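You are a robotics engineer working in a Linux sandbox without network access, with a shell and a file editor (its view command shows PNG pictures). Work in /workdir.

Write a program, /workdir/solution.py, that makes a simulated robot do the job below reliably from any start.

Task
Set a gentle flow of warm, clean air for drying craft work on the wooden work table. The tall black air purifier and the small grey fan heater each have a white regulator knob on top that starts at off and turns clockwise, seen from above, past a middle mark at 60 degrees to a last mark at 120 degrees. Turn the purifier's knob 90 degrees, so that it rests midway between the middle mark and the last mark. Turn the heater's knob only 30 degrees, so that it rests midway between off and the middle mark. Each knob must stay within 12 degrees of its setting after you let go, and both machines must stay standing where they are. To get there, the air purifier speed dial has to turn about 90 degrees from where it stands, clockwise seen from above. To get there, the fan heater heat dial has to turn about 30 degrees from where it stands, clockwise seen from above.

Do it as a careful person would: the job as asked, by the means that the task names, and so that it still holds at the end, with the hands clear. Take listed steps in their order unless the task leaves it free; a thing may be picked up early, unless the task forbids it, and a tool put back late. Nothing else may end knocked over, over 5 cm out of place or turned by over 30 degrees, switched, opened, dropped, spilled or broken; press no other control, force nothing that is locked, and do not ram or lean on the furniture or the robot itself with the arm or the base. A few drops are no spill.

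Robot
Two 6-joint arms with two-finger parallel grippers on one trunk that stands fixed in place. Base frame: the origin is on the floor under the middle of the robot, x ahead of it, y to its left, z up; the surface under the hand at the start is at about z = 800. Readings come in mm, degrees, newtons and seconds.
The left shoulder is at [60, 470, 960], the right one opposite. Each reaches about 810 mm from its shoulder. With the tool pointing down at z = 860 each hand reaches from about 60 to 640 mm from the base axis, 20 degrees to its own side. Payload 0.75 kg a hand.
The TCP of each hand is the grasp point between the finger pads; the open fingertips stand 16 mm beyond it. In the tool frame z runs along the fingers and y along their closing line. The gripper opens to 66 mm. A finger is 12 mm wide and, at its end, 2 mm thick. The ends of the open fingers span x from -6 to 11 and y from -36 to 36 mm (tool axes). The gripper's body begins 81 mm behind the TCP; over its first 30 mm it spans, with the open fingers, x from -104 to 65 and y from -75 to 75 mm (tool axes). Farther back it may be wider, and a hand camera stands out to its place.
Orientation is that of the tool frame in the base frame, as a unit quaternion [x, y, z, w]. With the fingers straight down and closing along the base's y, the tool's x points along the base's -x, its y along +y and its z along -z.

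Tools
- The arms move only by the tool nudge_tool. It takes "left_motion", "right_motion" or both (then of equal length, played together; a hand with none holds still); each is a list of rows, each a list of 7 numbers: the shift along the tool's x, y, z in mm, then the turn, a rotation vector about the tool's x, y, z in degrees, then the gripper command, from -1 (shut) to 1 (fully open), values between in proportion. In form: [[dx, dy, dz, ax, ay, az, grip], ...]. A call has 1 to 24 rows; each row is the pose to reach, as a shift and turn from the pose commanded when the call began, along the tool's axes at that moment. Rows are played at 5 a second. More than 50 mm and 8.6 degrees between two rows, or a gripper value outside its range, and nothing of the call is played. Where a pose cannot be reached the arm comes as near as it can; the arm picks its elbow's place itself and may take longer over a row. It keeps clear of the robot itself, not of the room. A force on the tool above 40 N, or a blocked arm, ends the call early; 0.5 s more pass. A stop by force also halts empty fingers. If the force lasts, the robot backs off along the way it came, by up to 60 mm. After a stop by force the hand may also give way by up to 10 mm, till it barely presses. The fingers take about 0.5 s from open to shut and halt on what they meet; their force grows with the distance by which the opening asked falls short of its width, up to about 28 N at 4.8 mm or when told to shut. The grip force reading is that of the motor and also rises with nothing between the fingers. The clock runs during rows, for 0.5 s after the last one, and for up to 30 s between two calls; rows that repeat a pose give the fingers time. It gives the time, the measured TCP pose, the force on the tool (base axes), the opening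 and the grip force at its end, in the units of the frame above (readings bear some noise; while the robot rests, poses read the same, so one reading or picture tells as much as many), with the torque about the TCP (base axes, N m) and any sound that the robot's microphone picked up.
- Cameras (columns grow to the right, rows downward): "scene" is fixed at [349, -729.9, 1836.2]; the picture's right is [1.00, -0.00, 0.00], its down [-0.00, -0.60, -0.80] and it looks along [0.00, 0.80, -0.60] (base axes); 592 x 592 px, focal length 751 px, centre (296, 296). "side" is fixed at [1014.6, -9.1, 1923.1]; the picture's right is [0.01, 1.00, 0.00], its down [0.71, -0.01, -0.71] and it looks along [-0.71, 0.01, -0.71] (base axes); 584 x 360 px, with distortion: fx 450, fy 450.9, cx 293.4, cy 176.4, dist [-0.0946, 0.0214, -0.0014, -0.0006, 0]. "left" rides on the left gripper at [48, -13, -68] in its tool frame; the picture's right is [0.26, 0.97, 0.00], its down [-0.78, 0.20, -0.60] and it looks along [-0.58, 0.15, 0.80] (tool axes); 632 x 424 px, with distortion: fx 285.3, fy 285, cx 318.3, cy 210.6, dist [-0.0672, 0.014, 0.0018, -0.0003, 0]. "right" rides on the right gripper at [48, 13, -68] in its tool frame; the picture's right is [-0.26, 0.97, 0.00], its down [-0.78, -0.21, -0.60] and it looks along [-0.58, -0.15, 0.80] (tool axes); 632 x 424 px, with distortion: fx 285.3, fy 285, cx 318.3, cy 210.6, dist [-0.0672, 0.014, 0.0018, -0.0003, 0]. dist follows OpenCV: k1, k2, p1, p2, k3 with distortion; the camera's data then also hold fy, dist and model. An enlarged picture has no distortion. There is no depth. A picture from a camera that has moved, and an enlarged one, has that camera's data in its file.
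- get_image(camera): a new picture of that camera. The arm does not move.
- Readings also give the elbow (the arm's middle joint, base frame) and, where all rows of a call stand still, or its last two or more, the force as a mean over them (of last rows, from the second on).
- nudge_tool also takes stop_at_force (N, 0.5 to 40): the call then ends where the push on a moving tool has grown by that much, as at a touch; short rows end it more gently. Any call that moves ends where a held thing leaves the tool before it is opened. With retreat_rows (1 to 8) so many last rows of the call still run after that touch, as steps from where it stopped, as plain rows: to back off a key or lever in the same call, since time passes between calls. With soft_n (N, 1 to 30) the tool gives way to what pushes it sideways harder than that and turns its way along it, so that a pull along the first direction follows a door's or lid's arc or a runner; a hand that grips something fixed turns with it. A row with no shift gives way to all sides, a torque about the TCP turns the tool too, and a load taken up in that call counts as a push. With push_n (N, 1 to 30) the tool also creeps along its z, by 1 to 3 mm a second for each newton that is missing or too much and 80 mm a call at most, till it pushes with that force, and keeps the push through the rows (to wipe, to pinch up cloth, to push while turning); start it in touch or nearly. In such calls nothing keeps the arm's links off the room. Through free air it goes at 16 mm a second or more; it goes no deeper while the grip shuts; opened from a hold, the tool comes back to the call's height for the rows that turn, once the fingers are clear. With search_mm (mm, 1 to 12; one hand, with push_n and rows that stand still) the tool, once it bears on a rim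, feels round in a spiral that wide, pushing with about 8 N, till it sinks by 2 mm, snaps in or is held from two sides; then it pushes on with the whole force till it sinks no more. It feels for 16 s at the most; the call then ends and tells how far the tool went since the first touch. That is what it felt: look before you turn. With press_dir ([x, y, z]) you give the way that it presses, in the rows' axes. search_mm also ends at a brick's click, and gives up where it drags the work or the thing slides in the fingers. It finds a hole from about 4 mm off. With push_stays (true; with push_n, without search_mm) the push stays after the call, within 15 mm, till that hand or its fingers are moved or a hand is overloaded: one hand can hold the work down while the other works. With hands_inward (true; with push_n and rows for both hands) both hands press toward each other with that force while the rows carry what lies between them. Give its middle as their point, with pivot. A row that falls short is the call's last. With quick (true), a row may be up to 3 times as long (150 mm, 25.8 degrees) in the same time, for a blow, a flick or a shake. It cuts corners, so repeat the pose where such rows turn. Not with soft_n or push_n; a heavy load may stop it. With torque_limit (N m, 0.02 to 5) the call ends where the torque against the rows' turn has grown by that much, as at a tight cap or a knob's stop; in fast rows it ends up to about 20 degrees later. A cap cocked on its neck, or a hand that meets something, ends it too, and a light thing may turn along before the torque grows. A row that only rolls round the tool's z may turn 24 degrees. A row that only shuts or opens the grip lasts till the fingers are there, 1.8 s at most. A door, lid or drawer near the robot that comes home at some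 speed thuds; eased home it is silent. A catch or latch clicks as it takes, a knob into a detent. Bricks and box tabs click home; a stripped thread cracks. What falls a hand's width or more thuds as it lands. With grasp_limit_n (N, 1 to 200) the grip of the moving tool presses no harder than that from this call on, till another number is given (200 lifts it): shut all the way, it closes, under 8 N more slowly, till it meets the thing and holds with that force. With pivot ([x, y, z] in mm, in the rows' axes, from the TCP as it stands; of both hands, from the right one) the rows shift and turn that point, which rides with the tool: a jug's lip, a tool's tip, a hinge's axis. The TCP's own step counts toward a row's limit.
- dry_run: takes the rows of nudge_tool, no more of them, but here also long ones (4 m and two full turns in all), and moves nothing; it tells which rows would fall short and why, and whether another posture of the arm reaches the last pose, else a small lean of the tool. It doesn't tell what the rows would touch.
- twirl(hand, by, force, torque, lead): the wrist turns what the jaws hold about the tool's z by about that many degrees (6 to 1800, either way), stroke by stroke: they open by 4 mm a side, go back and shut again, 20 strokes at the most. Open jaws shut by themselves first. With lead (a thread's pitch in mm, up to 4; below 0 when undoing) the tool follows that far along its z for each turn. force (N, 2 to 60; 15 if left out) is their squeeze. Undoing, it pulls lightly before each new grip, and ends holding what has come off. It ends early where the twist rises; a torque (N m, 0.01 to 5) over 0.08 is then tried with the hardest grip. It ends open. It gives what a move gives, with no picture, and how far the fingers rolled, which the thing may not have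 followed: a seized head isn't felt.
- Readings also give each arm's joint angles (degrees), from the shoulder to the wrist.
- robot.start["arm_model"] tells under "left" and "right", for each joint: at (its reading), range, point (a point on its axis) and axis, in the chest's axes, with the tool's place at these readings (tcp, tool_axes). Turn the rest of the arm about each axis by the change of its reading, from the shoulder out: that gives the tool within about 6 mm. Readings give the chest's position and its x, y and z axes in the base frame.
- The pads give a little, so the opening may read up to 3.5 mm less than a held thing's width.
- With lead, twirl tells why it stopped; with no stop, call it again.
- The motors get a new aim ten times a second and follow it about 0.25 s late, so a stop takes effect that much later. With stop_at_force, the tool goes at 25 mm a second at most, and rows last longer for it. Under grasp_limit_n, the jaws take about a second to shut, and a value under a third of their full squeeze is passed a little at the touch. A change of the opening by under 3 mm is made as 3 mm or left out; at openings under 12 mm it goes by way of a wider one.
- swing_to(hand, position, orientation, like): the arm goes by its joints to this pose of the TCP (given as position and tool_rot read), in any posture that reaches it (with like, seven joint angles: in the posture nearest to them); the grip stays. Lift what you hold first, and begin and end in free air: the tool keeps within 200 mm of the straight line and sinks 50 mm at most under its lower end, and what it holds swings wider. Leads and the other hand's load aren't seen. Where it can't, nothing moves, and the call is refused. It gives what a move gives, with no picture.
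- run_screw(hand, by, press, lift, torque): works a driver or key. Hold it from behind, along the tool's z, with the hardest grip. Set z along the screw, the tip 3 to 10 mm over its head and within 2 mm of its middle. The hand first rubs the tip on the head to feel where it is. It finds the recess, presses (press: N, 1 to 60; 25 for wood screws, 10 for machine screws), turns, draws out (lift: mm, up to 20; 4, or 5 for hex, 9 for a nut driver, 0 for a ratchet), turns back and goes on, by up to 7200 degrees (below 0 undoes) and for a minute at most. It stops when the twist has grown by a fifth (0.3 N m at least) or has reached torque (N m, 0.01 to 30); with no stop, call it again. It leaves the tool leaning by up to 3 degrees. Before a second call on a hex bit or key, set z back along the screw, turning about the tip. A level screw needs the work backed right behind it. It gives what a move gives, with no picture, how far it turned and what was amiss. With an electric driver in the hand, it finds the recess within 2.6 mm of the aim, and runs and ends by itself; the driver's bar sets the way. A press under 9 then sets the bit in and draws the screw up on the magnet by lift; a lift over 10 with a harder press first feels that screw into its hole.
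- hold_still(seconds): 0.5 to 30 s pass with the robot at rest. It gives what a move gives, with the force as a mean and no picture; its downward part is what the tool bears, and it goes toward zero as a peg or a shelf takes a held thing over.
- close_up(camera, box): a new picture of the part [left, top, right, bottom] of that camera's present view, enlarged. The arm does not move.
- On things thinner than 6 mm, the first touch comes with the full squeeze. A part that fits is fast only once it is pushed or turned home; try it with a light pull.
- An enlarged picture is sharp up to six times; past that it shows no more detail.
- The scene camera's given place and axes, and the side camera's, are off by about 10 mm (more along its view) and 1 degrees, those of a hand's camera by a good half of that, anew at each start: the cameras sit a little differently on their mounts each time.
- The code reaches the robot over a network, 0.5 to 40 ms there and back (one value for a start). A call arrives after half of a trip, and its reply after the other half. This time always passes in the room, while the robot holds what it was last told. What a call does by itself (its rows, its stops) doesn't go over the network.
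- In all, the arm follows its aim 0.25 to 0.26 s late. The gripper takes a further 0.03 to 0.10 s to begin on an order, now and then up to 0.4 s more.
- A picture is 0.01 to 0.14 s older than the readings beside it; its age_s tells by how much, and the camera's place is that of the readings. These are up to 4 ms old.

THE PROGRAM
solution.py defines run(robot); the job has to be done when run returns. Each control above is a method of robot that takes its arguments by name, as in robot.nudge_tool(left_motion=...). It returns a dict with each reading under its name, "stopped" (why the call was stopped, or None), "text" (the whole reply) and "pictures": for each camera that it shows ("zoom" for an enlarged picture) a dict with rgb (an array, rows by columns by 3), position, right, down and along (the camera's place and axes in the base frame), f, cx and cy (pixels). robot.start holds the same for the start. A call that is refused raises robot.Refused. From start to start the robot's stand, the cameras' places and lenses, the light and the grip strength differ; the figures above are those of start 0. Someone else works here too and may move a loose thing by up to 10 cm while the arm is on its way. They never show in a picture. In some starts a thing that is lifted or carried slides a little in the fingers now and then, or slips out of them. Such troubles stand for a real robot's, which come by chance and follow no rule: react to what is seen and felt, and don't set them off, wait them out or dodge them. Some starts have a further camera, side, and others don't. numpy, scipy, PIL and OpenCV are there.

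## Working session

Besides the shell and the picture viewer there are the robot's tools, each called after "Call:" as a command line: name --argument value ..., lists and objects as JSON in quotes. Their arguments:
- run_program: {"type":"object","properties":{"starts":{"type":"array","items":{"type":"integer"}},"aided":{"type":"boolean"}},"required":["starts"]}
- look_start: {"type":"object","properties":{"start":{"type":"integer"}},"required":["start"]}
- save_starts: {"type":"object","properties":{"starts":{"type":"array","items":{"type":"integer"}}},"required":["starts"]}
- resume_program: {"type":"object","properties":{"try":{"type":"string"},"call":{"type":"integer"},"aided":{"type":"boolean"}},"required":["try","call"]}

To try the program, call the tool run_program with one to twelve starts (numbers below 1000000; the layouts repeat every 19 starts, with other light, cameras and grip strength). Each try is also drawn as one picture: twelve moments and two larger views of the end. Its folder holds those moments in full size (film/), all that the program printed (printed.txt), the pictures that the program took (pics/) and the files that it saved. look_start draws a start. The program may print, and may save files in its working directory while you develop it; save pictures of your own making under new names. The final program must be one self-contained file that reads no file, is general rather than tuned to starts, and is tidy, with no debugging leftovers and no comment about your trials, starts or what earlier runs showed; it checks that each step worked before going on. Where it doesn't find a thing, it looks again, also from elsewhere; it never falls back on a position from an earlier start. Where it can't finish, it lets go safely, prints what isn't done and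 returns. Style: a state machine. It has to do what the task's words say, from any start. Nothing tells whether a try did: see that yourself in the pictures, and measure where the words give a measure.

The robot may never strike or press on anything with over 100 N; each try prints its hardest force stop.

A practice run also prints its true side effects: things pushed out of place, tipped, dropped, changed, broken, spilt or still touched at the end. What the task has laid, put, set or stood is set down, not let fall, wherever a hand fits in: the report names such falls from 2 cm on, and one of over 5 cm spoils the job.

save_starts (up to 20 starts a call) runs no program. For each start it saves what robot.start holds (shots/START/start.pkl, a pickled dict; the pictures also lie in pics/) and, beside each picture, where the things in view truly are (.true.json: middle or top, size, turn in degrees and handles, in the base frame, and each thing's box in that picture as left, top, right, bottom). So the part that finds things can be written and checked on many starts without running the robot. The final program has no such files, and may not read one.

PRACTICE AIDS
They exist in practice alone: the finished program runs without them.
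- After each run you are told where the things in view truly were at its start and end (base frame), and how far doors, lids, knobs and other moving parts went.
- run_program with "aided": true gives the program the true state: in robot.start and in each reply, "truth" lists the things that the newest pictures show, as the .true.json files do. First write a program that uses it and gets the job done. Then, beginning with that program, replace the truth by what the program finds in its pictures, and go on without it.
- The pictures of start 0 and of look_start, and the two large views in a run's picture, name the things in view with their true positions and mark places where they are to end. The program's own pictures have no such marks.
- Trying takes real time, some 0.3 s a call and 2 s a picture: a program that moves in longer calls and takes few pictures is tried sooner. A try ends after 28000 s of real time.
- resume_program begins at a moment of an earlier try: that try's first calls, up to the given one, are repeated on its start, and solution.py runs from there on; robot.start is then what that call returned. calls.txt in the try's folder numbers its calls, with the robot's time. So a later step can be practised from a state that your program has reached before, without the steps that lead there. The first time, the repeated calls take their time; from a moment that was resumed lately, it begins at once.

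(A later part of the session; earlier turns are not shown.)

```bash
cd /workdir && cat src/30_job.py; cat work/build.sh; cat work/debug.py
```

```text
TABLE_HEIGHT = 800.0
HAND_TILT = 4.0  # how far a hand truly tilts from its reading
CLEAR_BASE, CLEAR_BAR = 0.30, 0.22  # the least edge matches of a knob that counts as seen

GRIP_HEIGHT = 15.5  # of the pads' middle over the housing: their lower half holds the knob's base
GRIP_FORCE = 18.0
PAUSES = np.arange(0.0, 121.0, 20.0)  # where to regrip: on a mark, or well beyond the pull of its detent
TOLERANCE = 4.5
ROUNDS = 5  # times that the hand may set to work on one knob
SETBACKS = 6  # times that the work on one knob may be broken off and begun again


class Machine:
    """A machine with a knob on top, and what is known of that knob."""

    def __init__(self, name, height, housing_cue, setting):
        self.name, self.top, self.housing_cue, self.setting = name, TABLE_HEIGHT + height, housing_cue, setting
        self.foot = None  # where the knob's axis meets the housing
        self.off_angle = None  # the bar's angle at off
        self.off_foot = None  # where the knob stood when that angle was taken
        self.turned = 0.0
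        self.rounds = self.setbacks = 0
        self.trouble = "it was not begun"


class Eyes:
    """The cameras: the fixed ones, and one on each hand."""

    def __init__(self, robot, arms):
        self.robot, self.arms = robot, arms
        self.fixed = {name: View(picture) for name, picture in robot.start["pictures"].items() if name not in arms}
        self.finger_fits = {side: (np.zeros(3), 0.0) for side in arms}

    def calibrate(self, side):
        """Finds a hand camera's true place from where it sees the open fingers, unless that is well known."""
        if self.finger_fits[side][1] < 0.55:
            arm, view = self.arms[side], View(self.robot.get_image(camera=side)["pictures"][side])
            self.finger_fits[side] = max(self.finger_fits[side], fit_fingers(view, arm.width, arm.pose),
                                         key=lambda fit: fit[1])
            log("fingers", side, *self.finger_fits[side])  #DBG

    def shift(self, camera):
        return -self.arms[camera].pose.axes @ self.finger_fits[camera][0] if camera in self.arms else 0.0

    def view(self, camera):
        return View(self.robot.get_image(camera=camera)["pictures"][camera], self.shift(camera))

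    def inspect(self, camera, view, guess, sideways, depth, tilt=np.zeros(3), tilt_spread=1.0):
        """The knob that a close-up of this view shows clearly near `guess`, or None."""
        if not view.shows(guess + 12 * UP):
            return None
        reply = self.robot.close_up(camera=camera, box=view.box(guess + 12 * UP, sideways + 28))
        close = View(reply["pictures"]["zoom"], self.shift(camera))
        knob = fit_knob(close, guess, sideways, depth, tilt, tilt_spread)
        record(self, camera, reply, guess, sideways, depth, tilt, tilt_spread, knob)  #DBG
        return knob if knob.base_match > CLEAR_BASE and knob.bar_match > CLEAR_BAR else None

    def search(self, camera, machine):
        """Where this camera finds the machine's knob, or None. The knob's size tells its height, and so its machine."""
        view = self.view(camera)
        for spot in knob_candidates(view, machine.top, machine.housing_cue, 4):
            knob = self.inspect(camera, view, spot, 32, 0.3 * np.linalg.norm(spot - view.eye),
                                tilt_spread=HAND_TILT if camera in self.arms else 1.0)
            if knob and abs(knob.foot[2] - machine.top) < 55:
                return knob.foot
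        return None

    def fixed_angles(self, foot):
        """The bar's angle as each fixed camera sees it that has a clear view."""
        knobs = [self.inspect(name, view, foot, 35, 0) for name, view in self.fixed.items()]
        return [knob.angle for knob in knobs if knob]


def agreed(values, expected):
    """The mean of those values that agree with most others; what was expected has half a vote."""
    values = np.array(values)
    close = np.abs(values[:, None] - values) < 7
    votes = close.sum(1) + 0.5 / (1 + np.abs(values - expected))
    return values[close[np.argmax(votes)]].mean()


class Job:
    """The state machine. Each state is a method that does its step, checks it and returns the next state."""

    def __init__(self, robot):
        self.arms = {side: Arm(robot, side) for side in ("left", "right")}
        self.eyes = Eyes(robot, self.arms)
        self.machines = [Machine("air purifier", 393.0, black_housing, 90.0),
                         Machine("fan heater", 223.0, black_handle, 30.0)]
        self.waiting = list(self.machines)
        self.machine = self.arm = None
        self.tilt = np.zeros(3)

    def run(self):
        state = self.next_knob
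        while state:
            try:
                log("==", state.__name__)  #DBG
                state = state()
            except (Setback, self.eyes.robot.Refused) as setback:
                log("SETBACK", setback)  #DBG
                self.machine.trouble = str(setback)
                self.machine.setbacks += 1
                state = self.recover

    def next_knob(self):
        if not self.waiting:
            return self.review
        self.machine = self.waiting.pop(0)
        return self.find

    def find(self):
        """Looks for the knob with the fixed cameras."""
        for camera in self.eyes.fixed:
            self.machine.foot = self.eyes.search(camera, self.machine)
            if self.machine.foot is not None:
                return self.approach
        return self.survey

    def survey(self):
        """Looks for the knob with the hands' cameras, from high over both machines."""
        nearer_first = sorted(self.arms.values(), key=lambda arm: arm is self.arm)
        for inward in (35, 10, 60):
            for self.arm in nearer_first:
                self.raise_hand()
                facing = -inward * np.sign(self.arm.shoulder[1])
                point = self.arm.shoulder + 270 * heading(facing) + (330 + 5 * self.machine.setbacks) * UP
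                self.arm.travel(Pose.at(point, facing, 35))
                self.machine.foot = self.eyes.search(self.arm.side, self.machine)
                self.arm.travel(self.arm.ready)
                if self.machine.foot is not None:
                    return self.approach
        raise Setback("no camera found the knob")

    def approach(self):
        """Brings the nearer hand to where it sees the knob from the side and above."""
        self.arm = min(self.arms.values(), key=lambda arm: np.linalg.norm(self.machine.foot - arm.shoulder))
        self.tilt = np.zeros(3)
        self.raise_hand()
        self.stand_off()
        return self.measure

    def measure(self):
        """Sees where the knob is and how far it is turned."""
        machine, guess = self.machine, self.machine.foot
        self.eyes.calibrate(self.arm.side)
        knob = self.sight(45, 45, HAND_TILT)
        if np.linalg.norm(machine.foot - guess) > 20:
            self.stand_off()
            knob = self.sight(15, 15, HAND_TILT)
        angles = [knob.angle, *self.eyes.fixed_angles(machine.foot)]
        if machine.rounds == 0 or np.linalg.norm(machine.foot - machine.off_foot) > 25:
            machine.off_angle = agreed(fold(np.array(angles), knob.angle), knob.angle) + machine.turned
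            machine.off_foot = machine.foot
        machine.turned = agreed(fold(machine.off_angle - np.array(angles), 60), machine.turned)
        log("measured", machine.name, fold(machine.off_angle - np.array(angles), 60), machine.turned, true(self))  #DBG
        if abs(machine.turned - machine.setting) <= TOLERANCE:
            machine.trouble = None
            return self.park
        machine.trouble = f"it rests at about {machine.turned:.0f} degrees"
        return self.straddle if machine.rounds < ROUNDS else self.park

    def straddle(self):
        """Sets the open fingers down on both sides of the knob's base."""
        arm, machine = self.arm, self.machine
        arm.at_knob = True
        arm.travel(self.grip_pose(32, 22), 10)
        self.sight(12, 12, 2.0)
        lag = arm.pose.point - arm.aim.point
        grip = self.grip_pose()
        arm.travel(Pose(grip.position - lag, grip.axes), 5)
        arm.tip_back(0.7)  # leaves the shoulder at rest in the middle of its friction
        status(self, "in")  #DBG
        machine.rounds += 1
        return self.stroke

    def stroke(self):
        """Winds the hand back, takes the knob, turns it to the next pause and lets go."""
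        arm, machine = self.arm, self.machine
        way = np.sign(machine.setting - machine.turned)
        ahead = PAUSES[((PAUSES - machine.turned) * way > 6) & ((machine.setting - PAUSES) * way > 0)]
        goal = min([*ahead, machine.setting], key=lambda angle: abs(angle - machine.turned))
        sweep = goal - machine.turned
        grip = self.grip_pose()
        for _ in range(3):
            arm.swivel(grip.point, grip.facing + sweep / 2)
            status(self, "wind")  #DBG
            if np.linalg.norm(arm.pose.point - grip.point) < 2:
                break
        if np.linalg.norm(arm.pose.point - grip.point) > 4.5:
            raise Setback("the fingers did not get to the knob")
        arm.set_opening(0.0, grasp_limit_n=GRIP_FORCE)
        status(self, "shut")  #DBG
        self.check_hold()
        facing = arm.pose.facing
        arm.swivel(arm.pose.point, facing - sweep)
        status(self, "turn")  #DBG
        self.check_hold()
        machine.turned += facing - arm.pose.facing
        arm.set_opening(LOOSE_OPENING)
        if arm.width < LOOSE_OPENING - 5:
            raise Setback("the fingers did not open")
        return self.withdraw if goal == machine.setting else self.stroke

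    def withdraw(self):
        """Lifts the open fingers off the knob and draws back to look at it."""
        self.arm.lift_off()
        status(self, "lifted")  #DBG
        self.stand_off()
        return self.measure

    def park(self):
        """Brings the hand back to where it began."""
        self.arm.retire()
        return self.next_knob

    def recover(self):
        """Lets go, gets the hand clear and begins with the knob again while tries remain."""
        for arm in self.arms.values():
            for _ in range(4):
                try:
                    arm.retire()
                    break
                except (Setback, self.eyes.robot.Refused):
                    continue
        return self.find if self.machine.setbacks <= SETBACKS else self.next_knob

    def review(self):
        """Checks both knobs once more with the hands away, and tells the outcome."""
        for machine in self.machines:
            if machine.trouble is None and machine.rounds < ROUNDS:
                errors = fold(machine.off_angle - machine.setting - np.array(self.eyes.fixed_angles(machine.foot)))
                log("review", machine.name, errors)  #DBG
                if len(errors) and np.abs(errors).min() > 2 * TOLERANCE:
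                    machine.rounds += 1
                    self.waiting.append(machine)
        if self.waiting:
            return self.next_knob
        for machine in self.machines:
            if machine.trouble is None:
                print(f"The {machine.name}'s knob rests at {machine.turned:.0f} degrees.")
            else:
                print(f"Not done: the {machine.name}'s knob is not set to {machine.setting:.0f} degrees;",
                      machine.trouble + ".")
        return None

    def raise_hand(self):
        self.eyes.calibrate(self.arm.side)
        self.arm.opening = LOOSE_OPENING
        self.arm.travel(self.arm.ready, 30)
        self.eyes.calibrate(self.arm.side)

    def grip_pose(self, back=0.0, up=0.0, most_lean=90.0):
        """The pose that holds the knob, or one drawn back and up from it. It leans just enough to spare the arm."""
        point = self.machine.foot + GRIP_HEIGHT * UP
        facing = azimuth(point - self.arm.shoulder)
        for lean in np.arange(30.0, 68.0):
            if self.arm.chain.stretch(Pose.at(point, facing, lean)) < np.interp(lean, (50, 58), (545, 590)):
                return Pose.at(point - back * heading(facing) + up * UP, facing, min(lean, most_lean))
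        raise Setback("the knob is out of reach")

    def stand_off(self):
        """Goes to the pose for looking at the knob. It comes from behind, as the arm sags when it draws back."""
        self.arm.travel(self.grip_pose(155, 90, 55))
        self.arm.travel(self.grip_pose(120, 72, 55))
        status(self, "off")  #DBG

    def sight(self, sideways, depth, tilt_spread):
        """Finds the knob with the hand's camera and notes its place as the arm's readings have it."""
        side, pads = self.arm.side, self.arm.pose.point
        guess = pads + turn(self.tilt) @ (self.machine.foot - pads)
        knob = self.eyes.inspect(side, self.eyes.view(side), guess, sideways, depth, self.tilt, tilt_spread)
        if not knob:
            raise Setback("the hand's camera did not see the knob")
        self.tilt = knob.tilt
        self.machine.foot = pads + (knob.foot - pads) @ turn(knob.tilt)
        return knob

    def check_hold(self):
        if abs(self.arm.width - 2 * RIM_RADIUS) > 5:
            raise Setback("the fingers did not hold the knob's base")


def run(robot):
    Job(robot).run()
    finish()  #DBG
#!/bin/bash
# build.sh final | debug [extra files]
cd /workdir
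if [ "$1" = final ]; then cat src/*.py | grep -v '#DBG' > solution.py; else shift; cat src/*.py work/debug.py "$@" > solution.py; fi
python -m py_compile solution.py && wc -l solution.py; rm -rf __pycache__


import pickle
np.set_printoptions(precision=1, suppress=True, linewidth=200)
RECORDS, LINES, TRUTH = [], [], {}
def log(*a):
    LINES.append(' '.join(f'{x:.2f}' if isinstance(x,float) else str(x) for x in a))
    open('log.txt','a').write(LINES[-1]+'\n')
    if a[0] in('SETBACK',):print(LINES[-1])
def note_truth(reply):
    for t in reply.get('truth') or []:
        if 'dial' in t['name']:TRUTH['air purifier' if 'purifier' in t['name'] else 'fan heater']=t
def true(job):
    note_truth(job.arm.reply);t=TRUTH.get(job.machine.name)
    return t and f"true {t['now']}"
def record(eyes,camera,reply,guess,sideways,depth,tilt,tilt_spread,knob):
    note_truth(reply);pic=dict(reply['pictures']['zoom']);pic['rgb']=cv2.imencode('.png',pic['rgb'])[1]
    RECORDS.append(dict(camera=camera,pic=pic,shift=eyes.shift(camera),args=(guess,sideways,depth,tilt,tilt_spread),state=knob.state,base=knob.base_match,bar=knob.bar_match,truth=dict(TRUTH)))
    log(f'  look {camera} s{sideways} foot',knob.foot,'off',knob.foot-guess,f'ang {fold(knob.angle,-45):.1f} tilt',knob.tilt[:2],f'q {knob.base_match:.2f} {knob.bar_match:.2f}')
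def status(job,tag):
    a=job.arm;K=job.machine.foot;az=azimuth(K-a.shoulder);B=np.array([heading(az),heading(az+90),UP])
    log(f'  {tag:6s} aim',B@(a.aim.point-K),'at',B@(a.pose.point-K),f'phi {a.pose.facing-az:.1f} lean {a.pose.lean:.1f} sh {a.joints[1]} el {a.joints[2]} w {a.width} F',B@a.reply[a.side+'_ft_force'],f'count {job.machine.turned:.1f}',true(job),a.reply.get('sound') or '')
def finish():
    pickle.dump(RECORDS,open('records.pkl','wb'))
```

```bash
cd /workdir && ls runs; for d in runs/01[2-4]*; do echo "#### $d"; cat $d/log.txt; done
```

```text
002_start0
003_start1
003_start7
004_start1
005_start1
006_start0
007_start0
007_start1
008_start1
008_start7
012_start2
012_start26
012_start27
#### runs/012_start2
== next_knob
== find
  look scene s32 foot [ 443.3  191.1 1202.8] off [ -1.7 -16.4   9.8] ang 1.4 tilt [ 0. -0.] q 0.59 0.55
== approach
fingers left [ 5.5 -0.5 -4.2] 0.65
  off    aim [-120.    -0.    87.5] at [-121.7   -3.5   90. ] phi -0.1 lean 40.2 sh -13.9 el 65.0 w 56.0 F [-2.1 -0.2  2.9] count 0.0 true 0.0 
== measure
  look left s45 foot [ 450.2  200.2 1191.2] off [  6.9   9.2 -11.6] ang -0.0 tilt [0.4 1.5] q 0.58 0.43
  look scene s35 foot [ 443.3  191.1 1202.8] off [-9.5 -8.5  8.5] ang 0.2 tilt [-0. -0.] q 0.59 0.54
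  look side s35 foot [ 471.4  213.7 1229.6] off [18.6 14.1 35.3] ang -90.8 tilt [-0.2  0.1] q 0.21 0.20
measured air purifier [ 0.1 -0.1] 0.00 true 0.0
== straddle
  look left s12 foot [ 450.1  201.2 1193. ] off [-1.7  1.4 -0.5] ang 0.2 tilt [0.2 2.2] q 0.55 0.40
  in     aim [-1.9  2.  22.6] at [-0.7  1.2 18.4] phi 0.4 lean 37.8 sh 2.8 el 63.1 w 56.0 F [-6.4  0.7 -7.1] count 0.0 true 0.0 
== stroke
  wind   aim [-1.2  0.9 19.3] at [ 0.1  1.1 15.3] phi 9.5 lean 38.4 sh 2.8 el 64.0 w 56.0 F [7.8 0.3 9.4] count 0.0 true 0.0 
  shut   aim [-1.2  0.9 19.3] at [ 1.  -0.4 15.5] phi 9.4 lean 38.5 sh 2.8 el 64.1 w 36.5 F [ 7.3 -0.3  9.2] count 0.0 true 0.0 
  turn   aim [-1.2  0.6 19.8] at [ 1.  -1.1 15.9] phi -9.9 lean 38.8 sh 2.8 el 64.1 w 36.5 F [ 5.1 -1.3  6.2] count 0.0 true 19.3 
== stroke
  wind   aim [-2.4  2.3 18.7] at [-0.7  1.3 15.2] phi 10.2 lean 38.4 sh 2.7 el 64.2 w 56.5 F [1.8 0.7 1.3] count 19.3 true 19.5 
  shut   aim [-2.4  2.3 18.7] at [ 0.  -0.2 13.8] phi 10.0 lean 38.4 sh 2.7 el 64.5 w 36.5 F [-8.8  0.3 -5.9] count 19.3 true 19.6 
  turn   aim [-2.4  1.9 19.2] at [ 0.  -1.1 14.4] phi -10.9 lean 38.4 sh 2.8 el 64.3 w 36.5 F [ 3.  -2.6  1.2] count 19.3 true 40.4 
== stroke
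  wind   aim [-2.7  2.9 19.9] at [-1.1  1.9 13.9] phi 9.9 lean 37.9 sh 2.7 el 64.2 w 56.5 F [-6.4  1.7 -8.9] count 40.2 true 40.4 
  wind   aim [-1.7  1.  21.6] at [-0.9  0.  14.5] phi 10.2 lean 38.2 sh 2.7 el 64.2 w 56.5 F [-7.1  1.4 -7.4] count 40.2 true 40.4 
  shut   aim [-1.7  1.  21.6] at [-0.2 -0.3 16.2] phi 10.3 lean 38.5 sh 2.7 el 64.0 w 36.0 F [-10.2   1.8  -7.3] count 40.2 true 40.4 
  turn   aim [-1.7  0.9 22.2] at [-0.5 -0.9 16.8] phi -9.4 lean 38.4 sh 2.8 el 63.7 w 36.0 F [-1.2 -1.2  0.1] count 40.2 true 60.0 
== stroke
  wind   aim [-2.3  2.2 19.6] at [ 0.1  1.4 15.9] phi 9.6 lean 38.4 sh 2.7 el 64.0 w 56.0 F [7.2 0.7 6.7] count 59.9 true 60.0 
  shut   aim [-2.3  2.2 19.6] at [ 0.2 -0.2 15. ] phi 9.9 lean 38.5 sh 2.7 el 64.2 w 35.8 F [ 0.2 -0.3  0.4] count 59.9 true 60.0 
  turn   aim [-2.3  1.8 20.2] at [-0.1 -0.9 15.8] phi -10.3 lean 38.6 sh 2.8 el 64.0 w 35.8 F [ 3.8 -1.9  2.3] count 59.9 true 80.2 
== stroke
  wind   aim [-2.6  3.5 21. ] at [-1.3  2.2 16. ] phi 5.0 lean 37.7 sh 2.7 el 63.7 w 55.8 F [ -9.7   1.2 -11.7] count 80.0 true 80.0 
  wind   aim [-1.3  1.3 20.4] at [-0.1  0.1 17. ] phi 5.0 lean 38.0 sh 2.7 el 63.6 w 55.8 F [3.2 0.3 5.1] count 80.0 true 80.0 
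  shut   aim [-1.3  1.3 20.4] at [ 0.5 -0.5 17.5] phi 4.6 lean 38.2 sh 2.7 el 63.6 w 35.8 F [-5.2 -0.5 -2.5] count 80.0 true 80.3 
  turn   aim [-1.3  1.2 20.6] at [ 0.7 -0.9 17.7] phi -4.8 lean 38.2 sh 2.8 el 63.6 w 35.8 F [ 2.9 -1.4  4.3] count 80.0 true 89.7 
== withdraw
  lifted aim [-30.5   0.1  68.7] at [-22.1  -1.2  54.8] phi -4.9 lean 42.8 sh -2.0 el 63.8 w 55.8 F [ 4.4 -0.8 -6.2] count 89.4 true 89.7 
  off    aim [-120.    -0.    87.5] at [-122.4   -2.3   90.2] phi 0.0 lean 38.2 sh -13.2 el 65.2 w 55.8 F [-2.3  0.4  0.4] count 89.4 true 89.7 
== measure
  look left s45 foot [ 449.5  200.5 1192.9] off [ 1.4 -0.9  2.9] ang -88.5 tilt [-0.1  0.7] q 0.56 0.37
  look scene s35 foot [ 443.4  191.9 1202.1] off [-7.3 -8.7  8.1] ang -87.9 tilt [-0.5  0.4] q 0.67 0.45
  look side s35 foot [ 456.9  174.3 1132.3] off [  6.3 -26.4 -61.7] ang 34.1 tilt [-0.2 -0. ] q 0.18 0.18
measured air purifier [88.6 88. ] 88.29 true 89.7
== park
== next_knob
== find
  look scene s32 foot [ 416.1 -175.3 1030.5] off [-1.4 -7.8  7.5] ang 0.2 tilt [ 2.2 -0.1] q 0.52 0.49
== approach
fingers right [ -7.1 -11.4   3.1] 0.61
  off    aim [-120.    -0.    87.5] at [-123.3   -0.7   87.4] phi -0.3 lean 29.8 sh -22.5 el 104.7 w 56.0 F [-7.8 -1.4 -2.3] count 0.0 true 0.0 
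== measure
  look right s45 foot [ 419.2 -159.5 1030.4] off [ 3.1 15.8 -0.1] ang 1.6 tilt [ 1.3 -1. ] q 0.55 0.54
  look scene s35 foot [ 416.3 -172.7 1027.4] off [ -1.3 -11.2   0.7] ang -1.4 tilt [ 1.8 -0.1] q 0.56 0.49
  look side s35 foot [ 417.9 -183.  1007.7] off [  0.3 -21.5 -19. ] ang -0.8 tilt [0.  0.4] q 0.54 0.35
measured fan heater [-1.8  1.1  0.6] 0.00 true 0.0
== straddle
  look right s12 foot [ 420.  -160.8 1027.8] off [ 1.7 -0.1  0.1] ang 1.0 tilt [ 0.6 -0.1] q 0.55 0.40
  in     aim [ 2.2  0.  24.3] at [ 0.9  0.  16.9] phi 0.2 lean 29.4 sh 3.2 el 92.3 w 56.0 F [-11.5   1.   -7.8] count 0.0 true 0.0 
== stroke
  wind   aim [ 1.4 -0.2 23.1] at [ 2.2 -0.5 18.7] phi 9.8 lean 30.4 sh 3.2 el 92.3 w 56.0 F [-1.9  0.1 -0.6] count 0.0 true 0.0 
  wind   aim [-0.8  0.3 19.9] at [ 1.3 -0.5 18. ] phi 9.9 lean 30.2 sh 3.2 el 92.4 w 56.0 F [7.4 0.5 3.6] count 0.0 true 0.0 
  wind   aim [-2.1  0.7 17.3] at [-0.2 -1.2 15. ] phi 9.9 lean 29.8 sh 3.2 el 92.8 w 56.0 F [ 8.8 -2.2  7. ] count 0.0 true 0.0 
  shut   aim [-2.1  0.7 17.3] at [-0.7 -0.3 14.7] phi 10.0 lean 29.7 sh 3.2 el 92.8 w 36.2 F [ 2.8 -0.8  3.4] count 0.0 true 0.0 
  turn   aim [-2.3  0.7 16.9] at [-0.8  0.1 14.4] phi -10.3 lean 29.6 sh 3.2 el 92.9 w 36.2 F [ 4.6 -1.1  4.3] count 0.0 true 20.4 
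== stroke
  wind   aim [-1.4  0.4 18.2] at [-1.3  0.2 13.5] phi 5.1 lean 29.0 sh 3.1 el 92.9 w 56.2 F [-6.5  0.1 -3.2] count 20.3 true 20.4 
  wind   aim [-0.1  0.2 20.3] at [-1.2  0.4 13.7] phi 4.9 lean 29.1 sh 3.1 el 92.9 w 56.2 F [-8.   1.  -4.7] count 20.3 true 20.4 
  wind   aim [ 1.1 -0.2 22.2] at [-0.5  0.1 15.4] phi 4.9 lean 29.3 sh 3.1 el 92.6 w 56.2 F [-12.    1.4  -7.6] count 20.3 true 20.4 
  shut   aim [ 1.1 -0.2 22.2] at [-0.   0.  15.8] phi 4.8 lean 29.4 sh 3.2 el 92.6 w 36.5 F [-5.3  0.2 -0.3] count 20.3 true 20.3 
  turn   aim [ 1. -0. 22.] at [ 0.4 -0.8 15.7] phi -5.0 lean 29.4 sh 3.2 el 92.6 w 36.2 F [-2.5 -1.   0.4] count 20.3 true 30.4 
== withdraw
  lifted aim [-11.   -0.3  71.2] at [-7.4 -1.4 54.9] phi -4.9 lean 34.2 sh -1.4 el 92.4 w 56.2 F [ 8.5  0.2 -2.3] count 30.1 true 30.4 
  off    aim [-120.     0.    87.5] at [-123.8    0.1   84.5] phi 0.1 lean 29.5 sh -20.3 el 104.0 w 56.2 F [-11.7   2.3  -8. ] count 30.1 true 30.4 
== measure
  look right s45 foot [ 420.7 -159.4 1030. ] off [0.7 0.9 1.5] ang -26.2 tilt [ 1.9 -1. ] q 0.56 0.56
  look scene s35 foot [ 417.2 -172.5 1026.7] off [ -2.  -10.3   1. ] ang -29.3 tilt [0.7 0.1] q 0.62 0.51
  look side s35 foot [ 415.2 -176.5 1014.1] off [ -4.1 -14.4 -11.6] ang -30.4 tilt [-0.2  0.2] q 0.47 0.31
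measured fan heater [26.  29.1 30.2] 28.43 true 30.4
== park
== next_knob
== review
  look scene s35 foot [ 443.3  191.8 1202.2] off [-7.3 -8.9  8.1] ang -87.9 tilt [-0.5  0.4] q 0.67 0.45
  look side s35 foot [ 446.8  192.3 1188. ] off [-3.8 -8.4 -6. ] ang -89.7 tilt [0.2 0.3] q 0.57 0.44
review air purifier [-2.  -0.2]
  look scene s35 foot [ 417.2 -172.3 1026.5] off [ -2.  -10.1   0.8] ang -29.4 tilt [0.7 0.1] q 0.60 0.51
  look side s35 foot [ 414.4 -175.  1015.4] off [ -4.9 -12.9 -10.3] ang -30.8 tilt [-0.2  0.2] q 0.45 0.30
review fan heater [-0.8  0.6]
#### runs/012_start26
== next_knob
== find
  look scene s32 foot [ 654.   212.  1204.2] off [11.5 -5.5 11.2] ang 0.1 tilt [-0.3 -0.1] q 0.62 0.18
  look scene s32 foot [370.  493.  994.7] off [-217.5  155.5 -198.3] ang -34.5 tilt [-0.5  0.5] q 0.15 0.25
  look scene s32 foot [ 605.1 -153.4 1011.2] off [-157.4  -25.9 -181.8] ang -2.4 tilt [ 0.7 -0.1] q 0.52 0.50
  look scene s32 foot [ 843.2  260.9 1140. ] off [-41.8  20.9 -53. ] ang -130.1 tilt [ 0.3 -0.1] q 0.17 0.14
  look side s32 foot [ 649.1  198.  1179. ] off [ -3.4  -9.5 -14. ] ang -0.6 tilt [ 0.  -0.3] q 0.66 0.45
== approach
fingers left [-13.2   0.8  14.1] 0.57
  off    aim [-120.     0.    87.5] at [-123.7   -2.    83.6] phi 0.1 lean 54.1 sh 5.7 el 57.8 w 55.9 F [-14.9   0.8 -12.1] count 0.0 true 0.0 
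== measure
  look left s45 foot [ 652.8  203.1 1184.3] off [3.7 5.1 5.4] ang 1.6 tilt [-0.6  1.4] q 0.44 0.47
  look scene s35 foot [ 652.9  212.7 1203. ] off [-1.8  8.7 16.2] ang -1.5 tilt [ 0.4 -0.3] q 0.63 0.33
  look side s35 foot [ 649.4  198.4 1179.6] off [-5.3 -5.5 -7.1] ang -0.5 tilt [-0.  -0.2] q 0.66 0.46
measured air purifier [-1.7  1.3  0.4] 0.00 true 0.0
== straddle
  look left s12 foot [ 653.4  200.5 1187.3] off [-0.4 -3.   1.2] ang 1.8 tilt [-0.4  2.9] q 0.49 0.39
  in     aim [-2.7  2.3 27.3] at [-0.7  2.  21.8] phi -0.0 lean 60.0 sh 29.8 el 35.2 w 55.9 F [4.7 0.  5.8] count 0.0 true 0.0 
== stroke
  wind   aim [-1.9  0.3 20.8] at [-0.8  0.3 18.5] phi 9.6 lean 60.7 sh 29.7 el 36.6 w 55.9 F [2.  0.4 5.6] count 0.0 true 0.0 
  wind   aim [-1.1 -0.  17.7] at [-0.3  0.1 17.4] phi 10.3 lean 60.8 sh 29.6 el 37.0 w 55.9 F [6.4 0.9 8.9] count 0.0 true 0.0 
  shut   aim [-1.1 -0.  17.7] at [ 0.1  0.1 17.6] phi 10.4 lean 60.8 sh 29.9 el 36.5 w 35.4 F [-22.6   2.3  -7.7] count 0.0 true 0.2 
  turn   aim [-1.1  0.9 17.8] at [ 0.1 -2.9 16.8] phi -9.4 lean 60.8 sh 29.6 el 37.1 w 35.4 F [14.2 -0.5 15.9] count 0.0 true 19.1 
== stroke
  wind   aim [-1.5  1.3 20.3] at [ 0.6  1.5 16.4] phi 10.0 lean 61.0 sh 29.6 el 37.5 w 56.4 F [0.1 1.4 1.7] count 19.7 true 19.1 
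  shut   aim [-1.5  1.3 20.3] at [ 0.3  0.1 15.8] phi 10.0 lean 60.8 sh 29.6 el 37.3 w 35.9 F [-21.3   2.   -9. ] count 19.7 true 19.4 
  turn   aim [-1.5  1.3 20.1] at [ 0.2 -3.1 15.8] phi -10.1 lean 60.7 sh 29.7 el 37.2 w 35.9 F [ 5.1 -1.8  5. ] count 19.7 true 38.6 
== stroke
  wind   aim [-1.7  4.1 19.5] at [-0.3  4.6 18.1] phi 9.8 lean 60.7 sh 29.8 el 36.5 w 55.9 F [-4.9  1.3  0.2] count 39.8 true 38.7 
  wind   aim [-1.3 -0.6 16.9] at [ 0.1  0.3 11.6] phi 10.5 lean 60.3 sh 29.7 el 37.9 w 55.9 F [12.3  0.4  9.5] count 39.8 true 38.7 
  wind   aim [-1.4 -0.8 20.8] at [-0.4 -2.4 17.2] phi 9.8 lean 60.7 sh 29.8 el 36.6 w 55.9 F [-23.8   1.9 -14.3] count 39.8 true 38.7 
  shut   aim [-1.4 -0.8 20.8] at [ 0.2  0.1 17.2] phi 9.9 lean 60.6 sh 30.1 el 36.1 w 35.6 F [-21.9   2.4  -9.5] count 39.8 true 38.8 
  turn   aim [-1.4  0.2 20.3] at [ 0.3 -3.  17.1] phi -9.8 lean 60.8 sh 29.7 el 36.9 w 35.6 F [ 0.2 -1.3  3.1] count 39.8 true 57.7 
== stroke
  wind   aim [-2.2  1.8 19.2] at [-0.3  1.9 15.7] phi 10.1 lean 60.6 sh 29.6 el 37.2 w 55.6 F [9.4 0.4 8.7] count 59.5 true 60.1 
  shut   aim [-2.2  1.8 19.2] at [-0.1 -0.  15.8] phi 10.1 lean 60.5 sh 29.7 el 37.1 w 36.1 F [-6.7  0.6 -0.5] count 59.5 true 60.4 
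  turn   aim [-2.2  1.9 19. ] at [-0.2 -2.9 15.6] phi -9.9 lean 60.2 sh 30.2 el 36.1 w 35.9 F [-4.7 -3.   0.8] count 59.5 true 79.4 
== stroke
  wind   aim [-1.7  4.  18.3] at [1.1 4.1 9.9] phi 4.7 lean 59.2 sh 30.0 el 36.9 w 55.9 F [5.1 1.  3.9] count 79.5 true 79.4 
  wind   aim [-2.9 -0.  23.9] at [ 0.6 -0.1 11.4] phi 5.3 lean 59.3 sh 30.0 el 36.6 w 55.9 F [-0.8  0.6 -2.4] count 79.5 true 79.4 
  wind   aim [-3.5  0.1 28. ] at [-0.5 -0.2 18.2] phi 5.4 lean 59.7 sh 30.1 el 35.3 w 55.9 F [-19.    1.9 -14.2] count 79.5 true 79.4 
  shut   aim [-3.5  0.1 28. ] at [-0.6 -0.9 19.5] phi 5.4 lean 59.7 sh 30.1 el 35.0 w 35.1 F [-7.1  1.7  0.6] count 79.5 true 78.2 
  turn   aim [-3.6  0.4 28.4] at [-0.4 -2.2 19.1] phi -4.7 lean 59.9 sh 29.9 el 35.7 w 35.1 F [20.5  0.3 17.9] count 79.5 true 87.8 
== withdraw
  lifted aim [-34.   -0.7  94.8] at [-21.5  -1.3  67.4] phi -5.3 lean 64.3 sh 25.3 el 36.1 w 56.2 F [ 1.  -0.6 -7.8] count 89.6 true 87.8 
  off    aim [-120.    -0.    87.5] at [-122.8   -0.1   86.4] phi -0.1 lean 54.1 sh 8.6 el 51.1 w 56.2 F [-16.6   0.5 -14.6] count 89.6 true 87.8 
== measure
  look left s45 foot [ 650.9  203.1 1185.4] off [0.3 2.9 1.8] ang -83.3 tilt [-0.9  1.3] q 0.55 0.41
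  look scene s35 foot [ 652.6  212.8 1202.7] off [-0.3  8.4 15.6] ang -87.3 tilt [0.1 0. ] q 0.61 0.38
  look side s35 foot [ 649.9  199.4 1181.1] off [-3.  -5.  -5.9] ang -88.7 tilt [ 0.3 -0.1] q 0.64 0.53
measured air purifier [83.1 87.2 88.6] 86.30 true 87.8
== park
== next_knob
== find
  look scene s32 foot [ 603.4 -153.6 1009.1] off [-34.1 -28.6 -13.9] ang 0.3 tilt [1.5 0.2] q 0.50 0.58
== approach
fingers right [  1.6   4.  -11.4] 0.74
  off    aim [-120.     0.    87.5] at [-122.7   -1.8   85.5] phi -0.1 lean 40.2 sh 2.6 el 87.6 w 55.9 F [-15.7   0.5  -5.6] count 0.0 true 0.0 
== measure
  look right s45 foot [ 622.8 -167.3 1015.5] off [ 19.4 -13.6   6.5] ang 0.6 tilt [-1.   0.2] q 0.57 0.49
  off    aim [-120.    -0.    87.5] at [-121.6    0.5   84.9] phi 0.0 lean 44.1 sh 2.9 el 87.6 w 55.9 F [-14.8   0.5  -4.8] count 0.0 true 0.0 
  look right s15 foot [ 622.2 -167.8 1015.3] off [-0.6 -0.4 -0.2] ang 0.6 tilt [-1.6  0.7] q 0.53 0.41
  look scene s35 foot [ 608.9 -153.6 1016.3] off [-14.4  11.8  -2. ] ang 0.2 tilt [0.7 0.6] q 0.55 0.60
  look side s35 foot [ 616.  -167.5 1008.1] off [ -7.3  -2.1 -10.2] ang 0.2 tilt [-0.4 -0.4] q 0.61 0.37
measured fan heater [-0.2  0.1  0.1] 0.00 true 0.0
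== straddle
  look right s12 foot [ 621.9 -168.4 1018.8] off [-0.9 -2.   1.3] ang 1.8 tilt [-1.3  2.1] q 0.54 0.36
  in     aim [ 0.5  0.3 26.5] at [ 0.5  0.1 16.6] phi 0.1 lean 44.6 sh 28.5 el 63.1 w 55.9 F [-15.6   0.1  -7. ] count 0.0 true 0.0 
== stroke
  wind   aim [ 0.   0.  25.5] at [ 1.5  0.5 17.2] phi 9.7 lean 45.9 sh 28.5 el 63.6 w 55.9 F [4.6 1.  1.5] count 0.0 true 0.0 
  wind   aim [-1.4 -0.4 23.7] at [ 0.6 -0.3 16.6] phi 10.2 lean 45.7 sh 28.5 el 63.7 w 55.9 F [9.3 1.  3.4] count 0.0 true 0.0 
  shut   aim [-1.4 -0.4 23.7] at [-0.3  1.4 15.2] phi 10.2 lean 45.6 sh 28.4 el 63.9 w 35.9 F [14.5  0.2  7.5] count 0.0 true 0.2 
  turn   aim [-1.4 -0.8 23.8] at [-1.3 -0.8 15.7] phi -9.4 lean 45.1 sh 28.4 el 63.6 w 35.9 F [6.4 0.5 1.5] count 0.0 true 19.0 
== stroke
  wind   aim [-0.2 -0.3 23.9] at [-0.1  0.5 14.9] phi 4.8 lean 44.6 sh 28.5 el 63.4 w 55.9 F [-5.7  1.6 -1.8] count 19.6 true 19.1 
  shut   aim [-0.2 -0.3 23.9] at [-0.1  0.9 14.9] phi 4.7 lean 44.6 sh 28.5 el 63.5 w 36.1 F [ 2.2 -0.7  2.4] count 19.6 true 19.1 
  turn   aim [-0.2  0.1 23.6] at [ 0.2 -0.6 15.1] phi -5.0 lean 44.8 sh 28.4 el 63.6 w 36.1 F [ 1.  -0.3  1.1] count 19.6 true 28.5 
== withdraw
  lifted aim [-12.5  -0.3  89.9] at [-7.9 -1.5 66. ] phi -5.6 lean 49.4 sh 23.8 el 63.7 w 56.2 F [16.1 -1.1  0.5] count 29.3 true 28.5 
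  off    aim [-120.     0.    87.5] at [-122.     0.5   83.6] phi -0.0 lean 44.4 sh 2.6 el 87.8 w 56.2 F [-14.3   0.1  -5. ] count 29.3 true 28.5 
== measure
  look right s45 foot [ 622.2 -167.7 1015.3] off [2.2 1.9 0.3] ang -26.8 tilt [-0.4  0.5] q 0.51 0.48
  look scene s35 foot [ 616.1 -152.9 1025.5] off [-6.8 14.2  8.8] ang -27.9 tilt [-0.6  0.3] q 0.58 0.45
  look side s35 foot [ 616.4 -166.4 1009.4] off [-6.6  0.6 -7.3] ang -28.3 tilt [-0.3 -0. ] q 0.59 0.45
measured fan heater [27.1 28.3 28.6] 27.97 true 28.5
== park
== next_knob
== review
  look scene s35 foot [ 652.7  212.8 1202.8] off [-0.2  8.4 15.7] ang -87.5 tilt [ 0.2 -0.1] q 0.61 0.39
  look side s35 foot [ 649.9  199.5 1181.3] off [-3.  -5.  -5.8] ang -88.7 tilt [ 0.2 -0.1] q 0.64 0.53
review air purifier [-2.7 -1.4]
  look scene s35 foot [ 609.1 -152.9 1016.3] off [-13.9  14.1  -0.3] ang -28.4 tilt [ 0.3 -0.2] q 0.54 0.46
  look side s35 foot [ 616.2 -167.1 1008.7] off [-6.8  0.  -7.9] ang -28.2 tilt [-0.3  0.1] q 0.58 0.44
review fan heater [-1.3 -1.5]
#### runs/012_start27
== next_knob
== find
  look scene s32 foot [ 414.8 -160.  1021.4] off [ 147.3 -180.  -171.6] ang -2.2 tilt [ 0.6 -0.1] q 0.55 0.43
  look scene s32 foot [ 411.9  285.5 1304.2] off [-93.1  48.  111.2] ang -30.6 tilt [ 0.8 -0.3] q 0.23 0.25
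  look scene s32 foot [ 446.8  203.4 1196.7] off [-3.2  3.4  3.7] ang -0.8 tilt [ 1.2 -0.2] q 0.61 0.49
== approach
fingers left [-1.5 -3.7 -3. ] 0.54
fingers left [-1.2 -3.8 -3.4] 0.58
  off    aim [-120.     0.    87.5] at [-123.9   -0.1   90.9] phi 0.2 lean 37.0 sh -13.1 el 63.7 w 55.9 F [-0.6  0.   8. ] count 0.0 true 0.0 
== measure
  look left s45 foot [ 454.   195.2 1202. ] off [ 7.2 -8.2  5.4] ang 0.4 tilt [ 0.3 -0.7] q 0.57 0.47
  look scene s35 foot [ 422.6  193.5 1193.2] off [-30.3  -1.3  -8. ] ang -122.1 tilt [ 0.7 -0.5] q 0.19 0.10
  look side s35 foot [ 446.   202.3 1193.3] off [-6.9  7.5 -7.9] ang -0.4 tilt [0.7 0.6] q 0.70 0.51
measured air purifier [-0.4  0.4] 0.00 true 0.0
== straddle
  look left s12 foot [ 450.9  195.1 1199.6] off [-2.5  0.1 -1.8] ang 0.7 tilt [ 0.4 -1.1] q 0.51 0.47
  in     aim [-0.2  0.1 23.4] at [ 1.7 -0.1 15.9] phi -0.1 lean 38.7 sh 3.5 el 62.0 w 55.9 F [ -8.8  -0.7 -10. ] count 0.0 true 0.0 
== stroke
  wind   aim [-1.8  0.3 22.7] at [ 0.9  0.  18.3] phi 9.6 lean 39.3 sh 3.6 el 61.8 w 55.9 F [ 6.7 -0.1  6.5] count 0.0 true 0.0 
  wind   aim [-2.7  0.2 19.9] at [-0.4 -0.3 16. ] phi 10.3 lean 38.7 sh 3.6 el 62.0 w 55.9 F [0.2 1.5 0. ] count 0.0 true 0.0 
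  shut   aim [-2.7  0.2 19.9] at [-0.1 -0.7 13.4] phi 10.2 lean 38.5 sh 3.6 el 62.4 w 36.6 F [ 4.7 -0.   3.8] count 0.0 true -0.0 
  turn   aim [-2.7 -0.1 20.2] at [-0.2  0.2 13.1] phi -9.6 lean 38.3 sh 3.5 el 62.4 w 36.6 F [7.  0.4 5.8] count 0.0 true 20.2 
== stroke
  wind   aim [-2.5  0.1 21.6] at [ 0.   0.2 14.5] phi 10.0 lean 38.5 sh 3.6 el 62.1 w 55.6 F [2.3 0.4 1.7] count 19.8 true 20.2 
  shut   aim [-2.5  0.1 21.6] at [-0.  -0.4 14.6] phi 10.2 lean 38.5 sh 3.6 el 62.1 w 36.1 F [1.6 0.8 0.1] count 19.8 true 20.1 
  turn   aim [-2.5 -0.1 22.1] at [ 0.   0.1 14.5] phi -10.0 lean 38.5 sh 3.6 el 62.2 w 36.1 F [4.9 0.  2.1] count 19.8 true 40.7 
== stroke
  wind   aim [-2.6  0.3 22.1] at [ 0.4 -0.5 16.1] phi 9.7 lean 38.8 sh 3.7 el 61.9 w 56.1 F [7.5 0.9 7.3] count 40.0 true 40.7 
  shut   aim [-2.6  0.3 22.1] at [ 0.2 -0.4 16.1] phi 9.8 lean 38.7 sh 3.6 el 61.9 w 35.7 F [4.2 0.3 3.3] count 40.0 true 40.7 
  turn   aim [-2.6 -0.  22.4] at [ 0.2  0.1 15.7] phi -9.6 lean 38.7 sh 3.6 el 62.1 w 35.7 F [11.8  1.  13.5] count 40.0 true 60.7 
== stroke
  wind   aim [-3.   1.3 21.3] at [ 0.2  0.6 15.8] phi 10.2 lean 38.7 sh 3.6 el 61.9 w 55.6 F [6.2 0.6 6.2] count 59.4 true 60.7 
  shut   aim [-3.   1.3 21.3] at [ 0.6 -0.3 15.1] phi 10.2 lean 38.7 sh 3.6 el 62.1 w 35.9 F [10.7 -0.3 10.5] count 59.4 true 60.7 
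  turn   aim [-3.   0.8 21.7] at [ 0.1  0.3 15. ] phi -10.4 lean 38.8 sh 3.5 el 62.3 w 35.9 F [ 3.8 -2.5 -0.4] count 59.4 true 81.9 
== stroke
  wind   aim [-3.   1.1 22.6] at [-1.   0.8 16.5] phi 5.1 lean 38.0 sh 3.6 el 61.6 w 55.8 F [-3.9  0.4 -4. ] count 79.9 true 81.9 
  shut   aim [-3.   1.1 22.6] at [-0.8 -0.4 16.6] phi 5.4 lean 38.1 sh 3.6 el 61.5 w 35.9 F [-0.6  1.  -0.3] count 79.9 true 81.6 
  turn   aim [-3.   1.  22.9] at [-1.3  0.2 16.9] phi -5.0 lean 38.1 sh 3.5 el 61.6 w 35.9 F [-5.6 -1.3 -3.7] count 79.9 true 92.4 
== withdraw
  lifted aim [-33.   -0.1  71.1] at [-25.9  -0.6  60.1] phi -4.9 lean 43.5 sh -1.6 el 61.4 w 55.8 F [13.2  1.   9.5] count 90.3 true 92.5 
  off    aim [-120.     0.    87.5] at [-122.3   -1.1   89.9] phi 0.0 lean 39.3 sh -13.1 el 64.6 w 55.8 F [-2.3  1.2  4.5] count 90.3 true 92.5 
== measure
  look left s45 foot [ 453.1  195.7 1202.6] off [1.2 0.2 1.9] ang -89.7 tilt [-0.3 -1.7] q 0.54 0.44
  look scene s35 foot [ 417.8  194.5 1195.1] off [-32.6  -1.6  -4. ] ang -123.0 tilt [ 0.6 -0.5] q 0.18 0.12
  look side s35 foot [ 445.1  202.4 1191.3] off [-5.3  6.2 -7.8] ang -93.1 tilt [ 0.3 -0. ] q 0.66 0.58
measured air purifier [89.8 93.1] 91.44 true 92.5
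== park
== next_knob
== find
  look scene s32 foot [ 414.7 -159.9 1021.5] off [ 2.2 -2.4 -1.5] ang -2.4 tilt [ 0.5 -0.1] q 0.55 0.44
== approach
fingers right [-2.5  4.3 -2.9] 0.73
  off    aim [-120.     0.    87.5] at [-123.1   -0.7   85.3] phi -0.2 lean 29.4 sh -20.8 el 105.4 w 55.9 F [-9.6 -0.1 -7.1] count 0.0 true 0.0 
== measure
  look right s45 foot [ 427.  -161.7 1033.3] off [12.4 -1.8 11.8] ang 0.3 tilt [ 0.3 -3.2] q 0.59 0.55
  look scene s35 foot [ 415.  -160.3 1021.1] off [-7.7  1.8 -6. ] ang -2.6 tilt [ 0.5 -0. ] q 0.56 0.40
  look side s35 foot [ 412.6 -165.6 1020.9] off [-10.1  -3.6  -6.3] ang 0.0 tilt [-0.1  0.3] q 0.63 0.38
measured fan heater [-1.1  1.9 -0.8] 0.00 true 0.0
== straddle
  look right s12 foot [ 422.1 -158.9 1029.6] off [-2.5  3.   0.8] ang 0.9 tilt [-0.2 -3.3] q 0.53 0.46
  in     aim [ 2.2 -1.1 23.8] at [ 0.2 -0.1 16.7] phi 0.1 lean 29.4 sh 3.4 el 91.9 w 55.9 F [-5.4  0.7 -2.6] count 0.0 true 0.0 
== stroke
  wind   aim [ 2.1 -1.2 22.7] at [ 2.6 -0.4 18.9] phi 9.9 lean 30.8 sh 3.4 el 92.0 w 55.9 F [3.3 0.7 1.6] count 0.0 true 0.0 
  wind   aim [-0.5 -0.8 19.3] at [ 1.  -0.2 17.3] phi 9.9 lean 30.4 sh 3.4 el 92.2 w 55.9 F [7.2 0.1 4. ] count 0.0 true 0.0 
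  wind   aim [-1.4 -0.6 17.5] at [-0.3  0.2 15.3] phi 9.9 lean 30.0 sh 3.4 el 92.5 w 55.9 F [3.2 0.9 2.4] count 0.0 true 0.0 
  shut   aim [-1.4 -0.6 17.5] at [-1.1 -0.1 14.4] phi 10.0 lean 29.9 sh 3.4 el 92.6 w 35.9 F [0.  0.6 0.7] count 0.0 true 0.0 
  turn   aim [-1.7 -0.5 17. ] at [ 0.4  2.2 17.4] phi -9.8 lean 30.3 sh 3.2 el 92.3 w 36.0 F [11.6  1.5 11.7] count 0.0 true 20.8 
== stroke
  wind   aim [-1.3 -1.4 16.9] at [-1.3 -0.  14.6] phi 5.2 lean 29.6 sh 3.1 el 92.7 w 55.9 F [1.6 0.8 2.6] count 19.8 true 20.8 
  shut   aim [-1.3 -1.4 16.9] at [-1.4  0.4 14.5] phi 5.5 lean 29.7 sh 3.1 el 92.8 w 36.8 F [2.  1.7 4.5] count 19.8 true 20.5 
  turn   aim [-1.3 -1.4 16.7] at [-0.6  1.4 15.8] phi -4.4 lean 29.8 sh 3.1 el 92.5 w 36.6 F [4.6 1.7 6.1] count 19.8 true 30.2 
== withdraw
  lifted aim [-12.8  -1.6  65.9] at [-9.6 -0.7 53.4] phi -5.0 lean 34.2 sh -1.5 el 92.6 w 55.6 F [12.1  0.4  2.4] count 29.7 true 30.2 
  off    aim [-120.     0.    87.5] at [-123.6    0.7   85.2] phi -0.2 lean 29.7 sh -20.0 el 103.5 w 55.6 F [-10.3   1.1  -6.7] count 29.7 true 30.2 
== measure
  look right s45 foot [ 427.8 -162.2 1033. ] off [ 3.  -3.1 -0.4] ang -27.6 tilt [ 0.4 -4. ] q 0.58 0.53
  look scene s35 foot [ 415.4 -160.8 1020.8] off [-6.5  2.  -4.7] ang -30.8 tilt [ 0.5 -0.1] q 0.58 0.40
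  look side s35 foot [ 413.5 -165.4 1022.4] off [-8.4 -2.6 -3.1] ang -28.7 tilt [-0.2  0.6] q 0.62 0.39
measured fan heater [26.9 30.1 28. ] 28.32 true 30.2
== park
== next_knob
== review
  look scene s35 foot [ 446.1  203.9 1197.6] off [-4.3  7.7 -1.5] ang -92.6 tilt [ 0.8 -0.8] q 0.61 0.56
  look side s35 foot [ 444.9  202.3 1190.8] off [-5.6  6.2 -8.3] ang -93.0 tilt [ 0.2 -0.1] q 0.66 0.58
review air purifier [2.6 3. ]
  look scene s35 foot [ 415.5 -160.9 1020.8] off [-6.5  1.9 -4.7] ang -31.2 tilt [ 0.4 -0.1] q 0.57 0.39
  look side s35 foot [ 413.2 -165.6 1021.8] off [-8.7 -2.8 -3.7] ang -28.7 tilt [-0.2  0.5] q 0.62 0.38
review fan heater [ 0.5 -2.1]
```

```bash
cd /workdir && cat shots/1/pics/*scene*.true.json | head -c 3000; echo; ls shots/1 shots/1/pics; cat work/data.py; cat work/t12.py; ls work
```

```text
{"time_s": 0.0, "things": [{"name": "air purifier speed dial", "centre": [650.0, 200.0, 1204.0], "handles": [[650.0, 200.0, 1203.0]], "moves": "turns", "axis": [0.0, 0.0, -1.0], "pivot": [650.0, 200.0, 1193.0], "now": 0.0, "shut_open": [0.0, 120.0], "box": [176, 371, 204, 401]}, {"name": "fan heater heat dial", "centre": [620.0, -165.0, 1034.0], "handles": [[620.0, -165.0, 1033.0]], "moves": "turns", "axis": [0.0, 0.0, -1.0], "pivot": [620.0, -165.0, 1023.0], "now": 0.0, "shut_open": [0.0, 120.0], "box": [96, 334, 119, 356]}]}
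shots/1:
pics
start.pkl

shots/1/pics:
000_left.json
000_left.png
000_left.true.json
000_right.json
000_right.png
000_right.true.json
000_scene.json
000_scene.png
000_scene.true.json
000_side.json
000_side.png
000_side.true.json
import pickle,json,os,glob,numpy as np
def starts():
    return sorted(int(d) for d in os.listdir('shots') if d.isdigit())
def load(i):
    return pickle.load(open(f'shots/{i}/start.pkl','rb'))
def truth(i):
    out={}
    for cam in('scene','side','left','right'):
        f=f'shots/{i}/pics/000_{cam}.true.json'
        if os.path.exists(f):
            for t in json.load(open(f))['things']:
                if 'dial' in t['name']:
                    k='purifier' if 'purifier' in t['name'] else 'heater'
                    out[k]=np.array(t['pivot'])
                    if 'box' in t:out[k,cam]=t['box']
    return out
if __name__=='__main__':
    for i in starts():
        t=truth(i);s=load(i)
        print(i,t.get('purifier'),t.get('heater'),[k for k in[(m,c) for m in('purifier','heater') for c in('scene','side')] if k not in t],np.round(s['pictures']['scene']['position']),s['pictures']['scene']['rgb'].shape[:2],round(s['pictures']['scene']['f']),np.round(s['left_position']))
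import sys,time,pickle
sys.path.insert(0,'work');import data
exec(open('src/10_vision.py').read());exec(open('src/20_arm.py').read())
np.set_printoptions(precision=1,suppress=True,linewidth=200)
M=[];O=[];T=[]
for i in data.starts():
    t=data.truth(i);s=data.load(i)
    for side in('left','right'):
        o,m=fit_fingers(View(s['pictures'][side]),66.,Pose(np.array(s[side+'_position']),Rotation.from_quat(s[side+'_tool_rot']).as_matrix()))
        M.append(m);O.append(o)
        if m<.5:print(i,side,'fingers',o,round(m,2))
    for cam in('scene','side'):
        v=View(s['pictures'][cam])
        for m,cue in(('purifier',black_housing),('heater',black_handle)):
            t0=time.time();c=np.array(knob_candidates(v,t[m][2],cue,5));T.append(time.time()-t0);l,u,r,b=t[m,cam]
            d=np.abs(v.project(c+11*UP)-[(l+r)/2,(u+b)/2]).max(axis=1)/v.scale(t[m])
            if d[0]>12:print(i,cam,m,d)
print(np.percentile(M,[0,5,50]),np.min(O,0),np.max(O,0),np.std(O,0),np.mean(T))
a.png
b.png
build.sh
data.py
debug.py
e1.py
e2.py
e3.py
e4.py
e5.py
e6.py
e7.py
feats.pkl
feats2.pkl
fing.py
fing2.py
k1.py
kin.py
lib0.py
m_scene_0.png
m_scene_1.png
m_side_0.png
m_side_1.png
mont.py
shape.py
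t1.py
t10.py
t11.py
t12.py
t13.py
t2.py
t3.py
t4.py
t5.py
t6.py
t7.py
t8.py
t9.py
```

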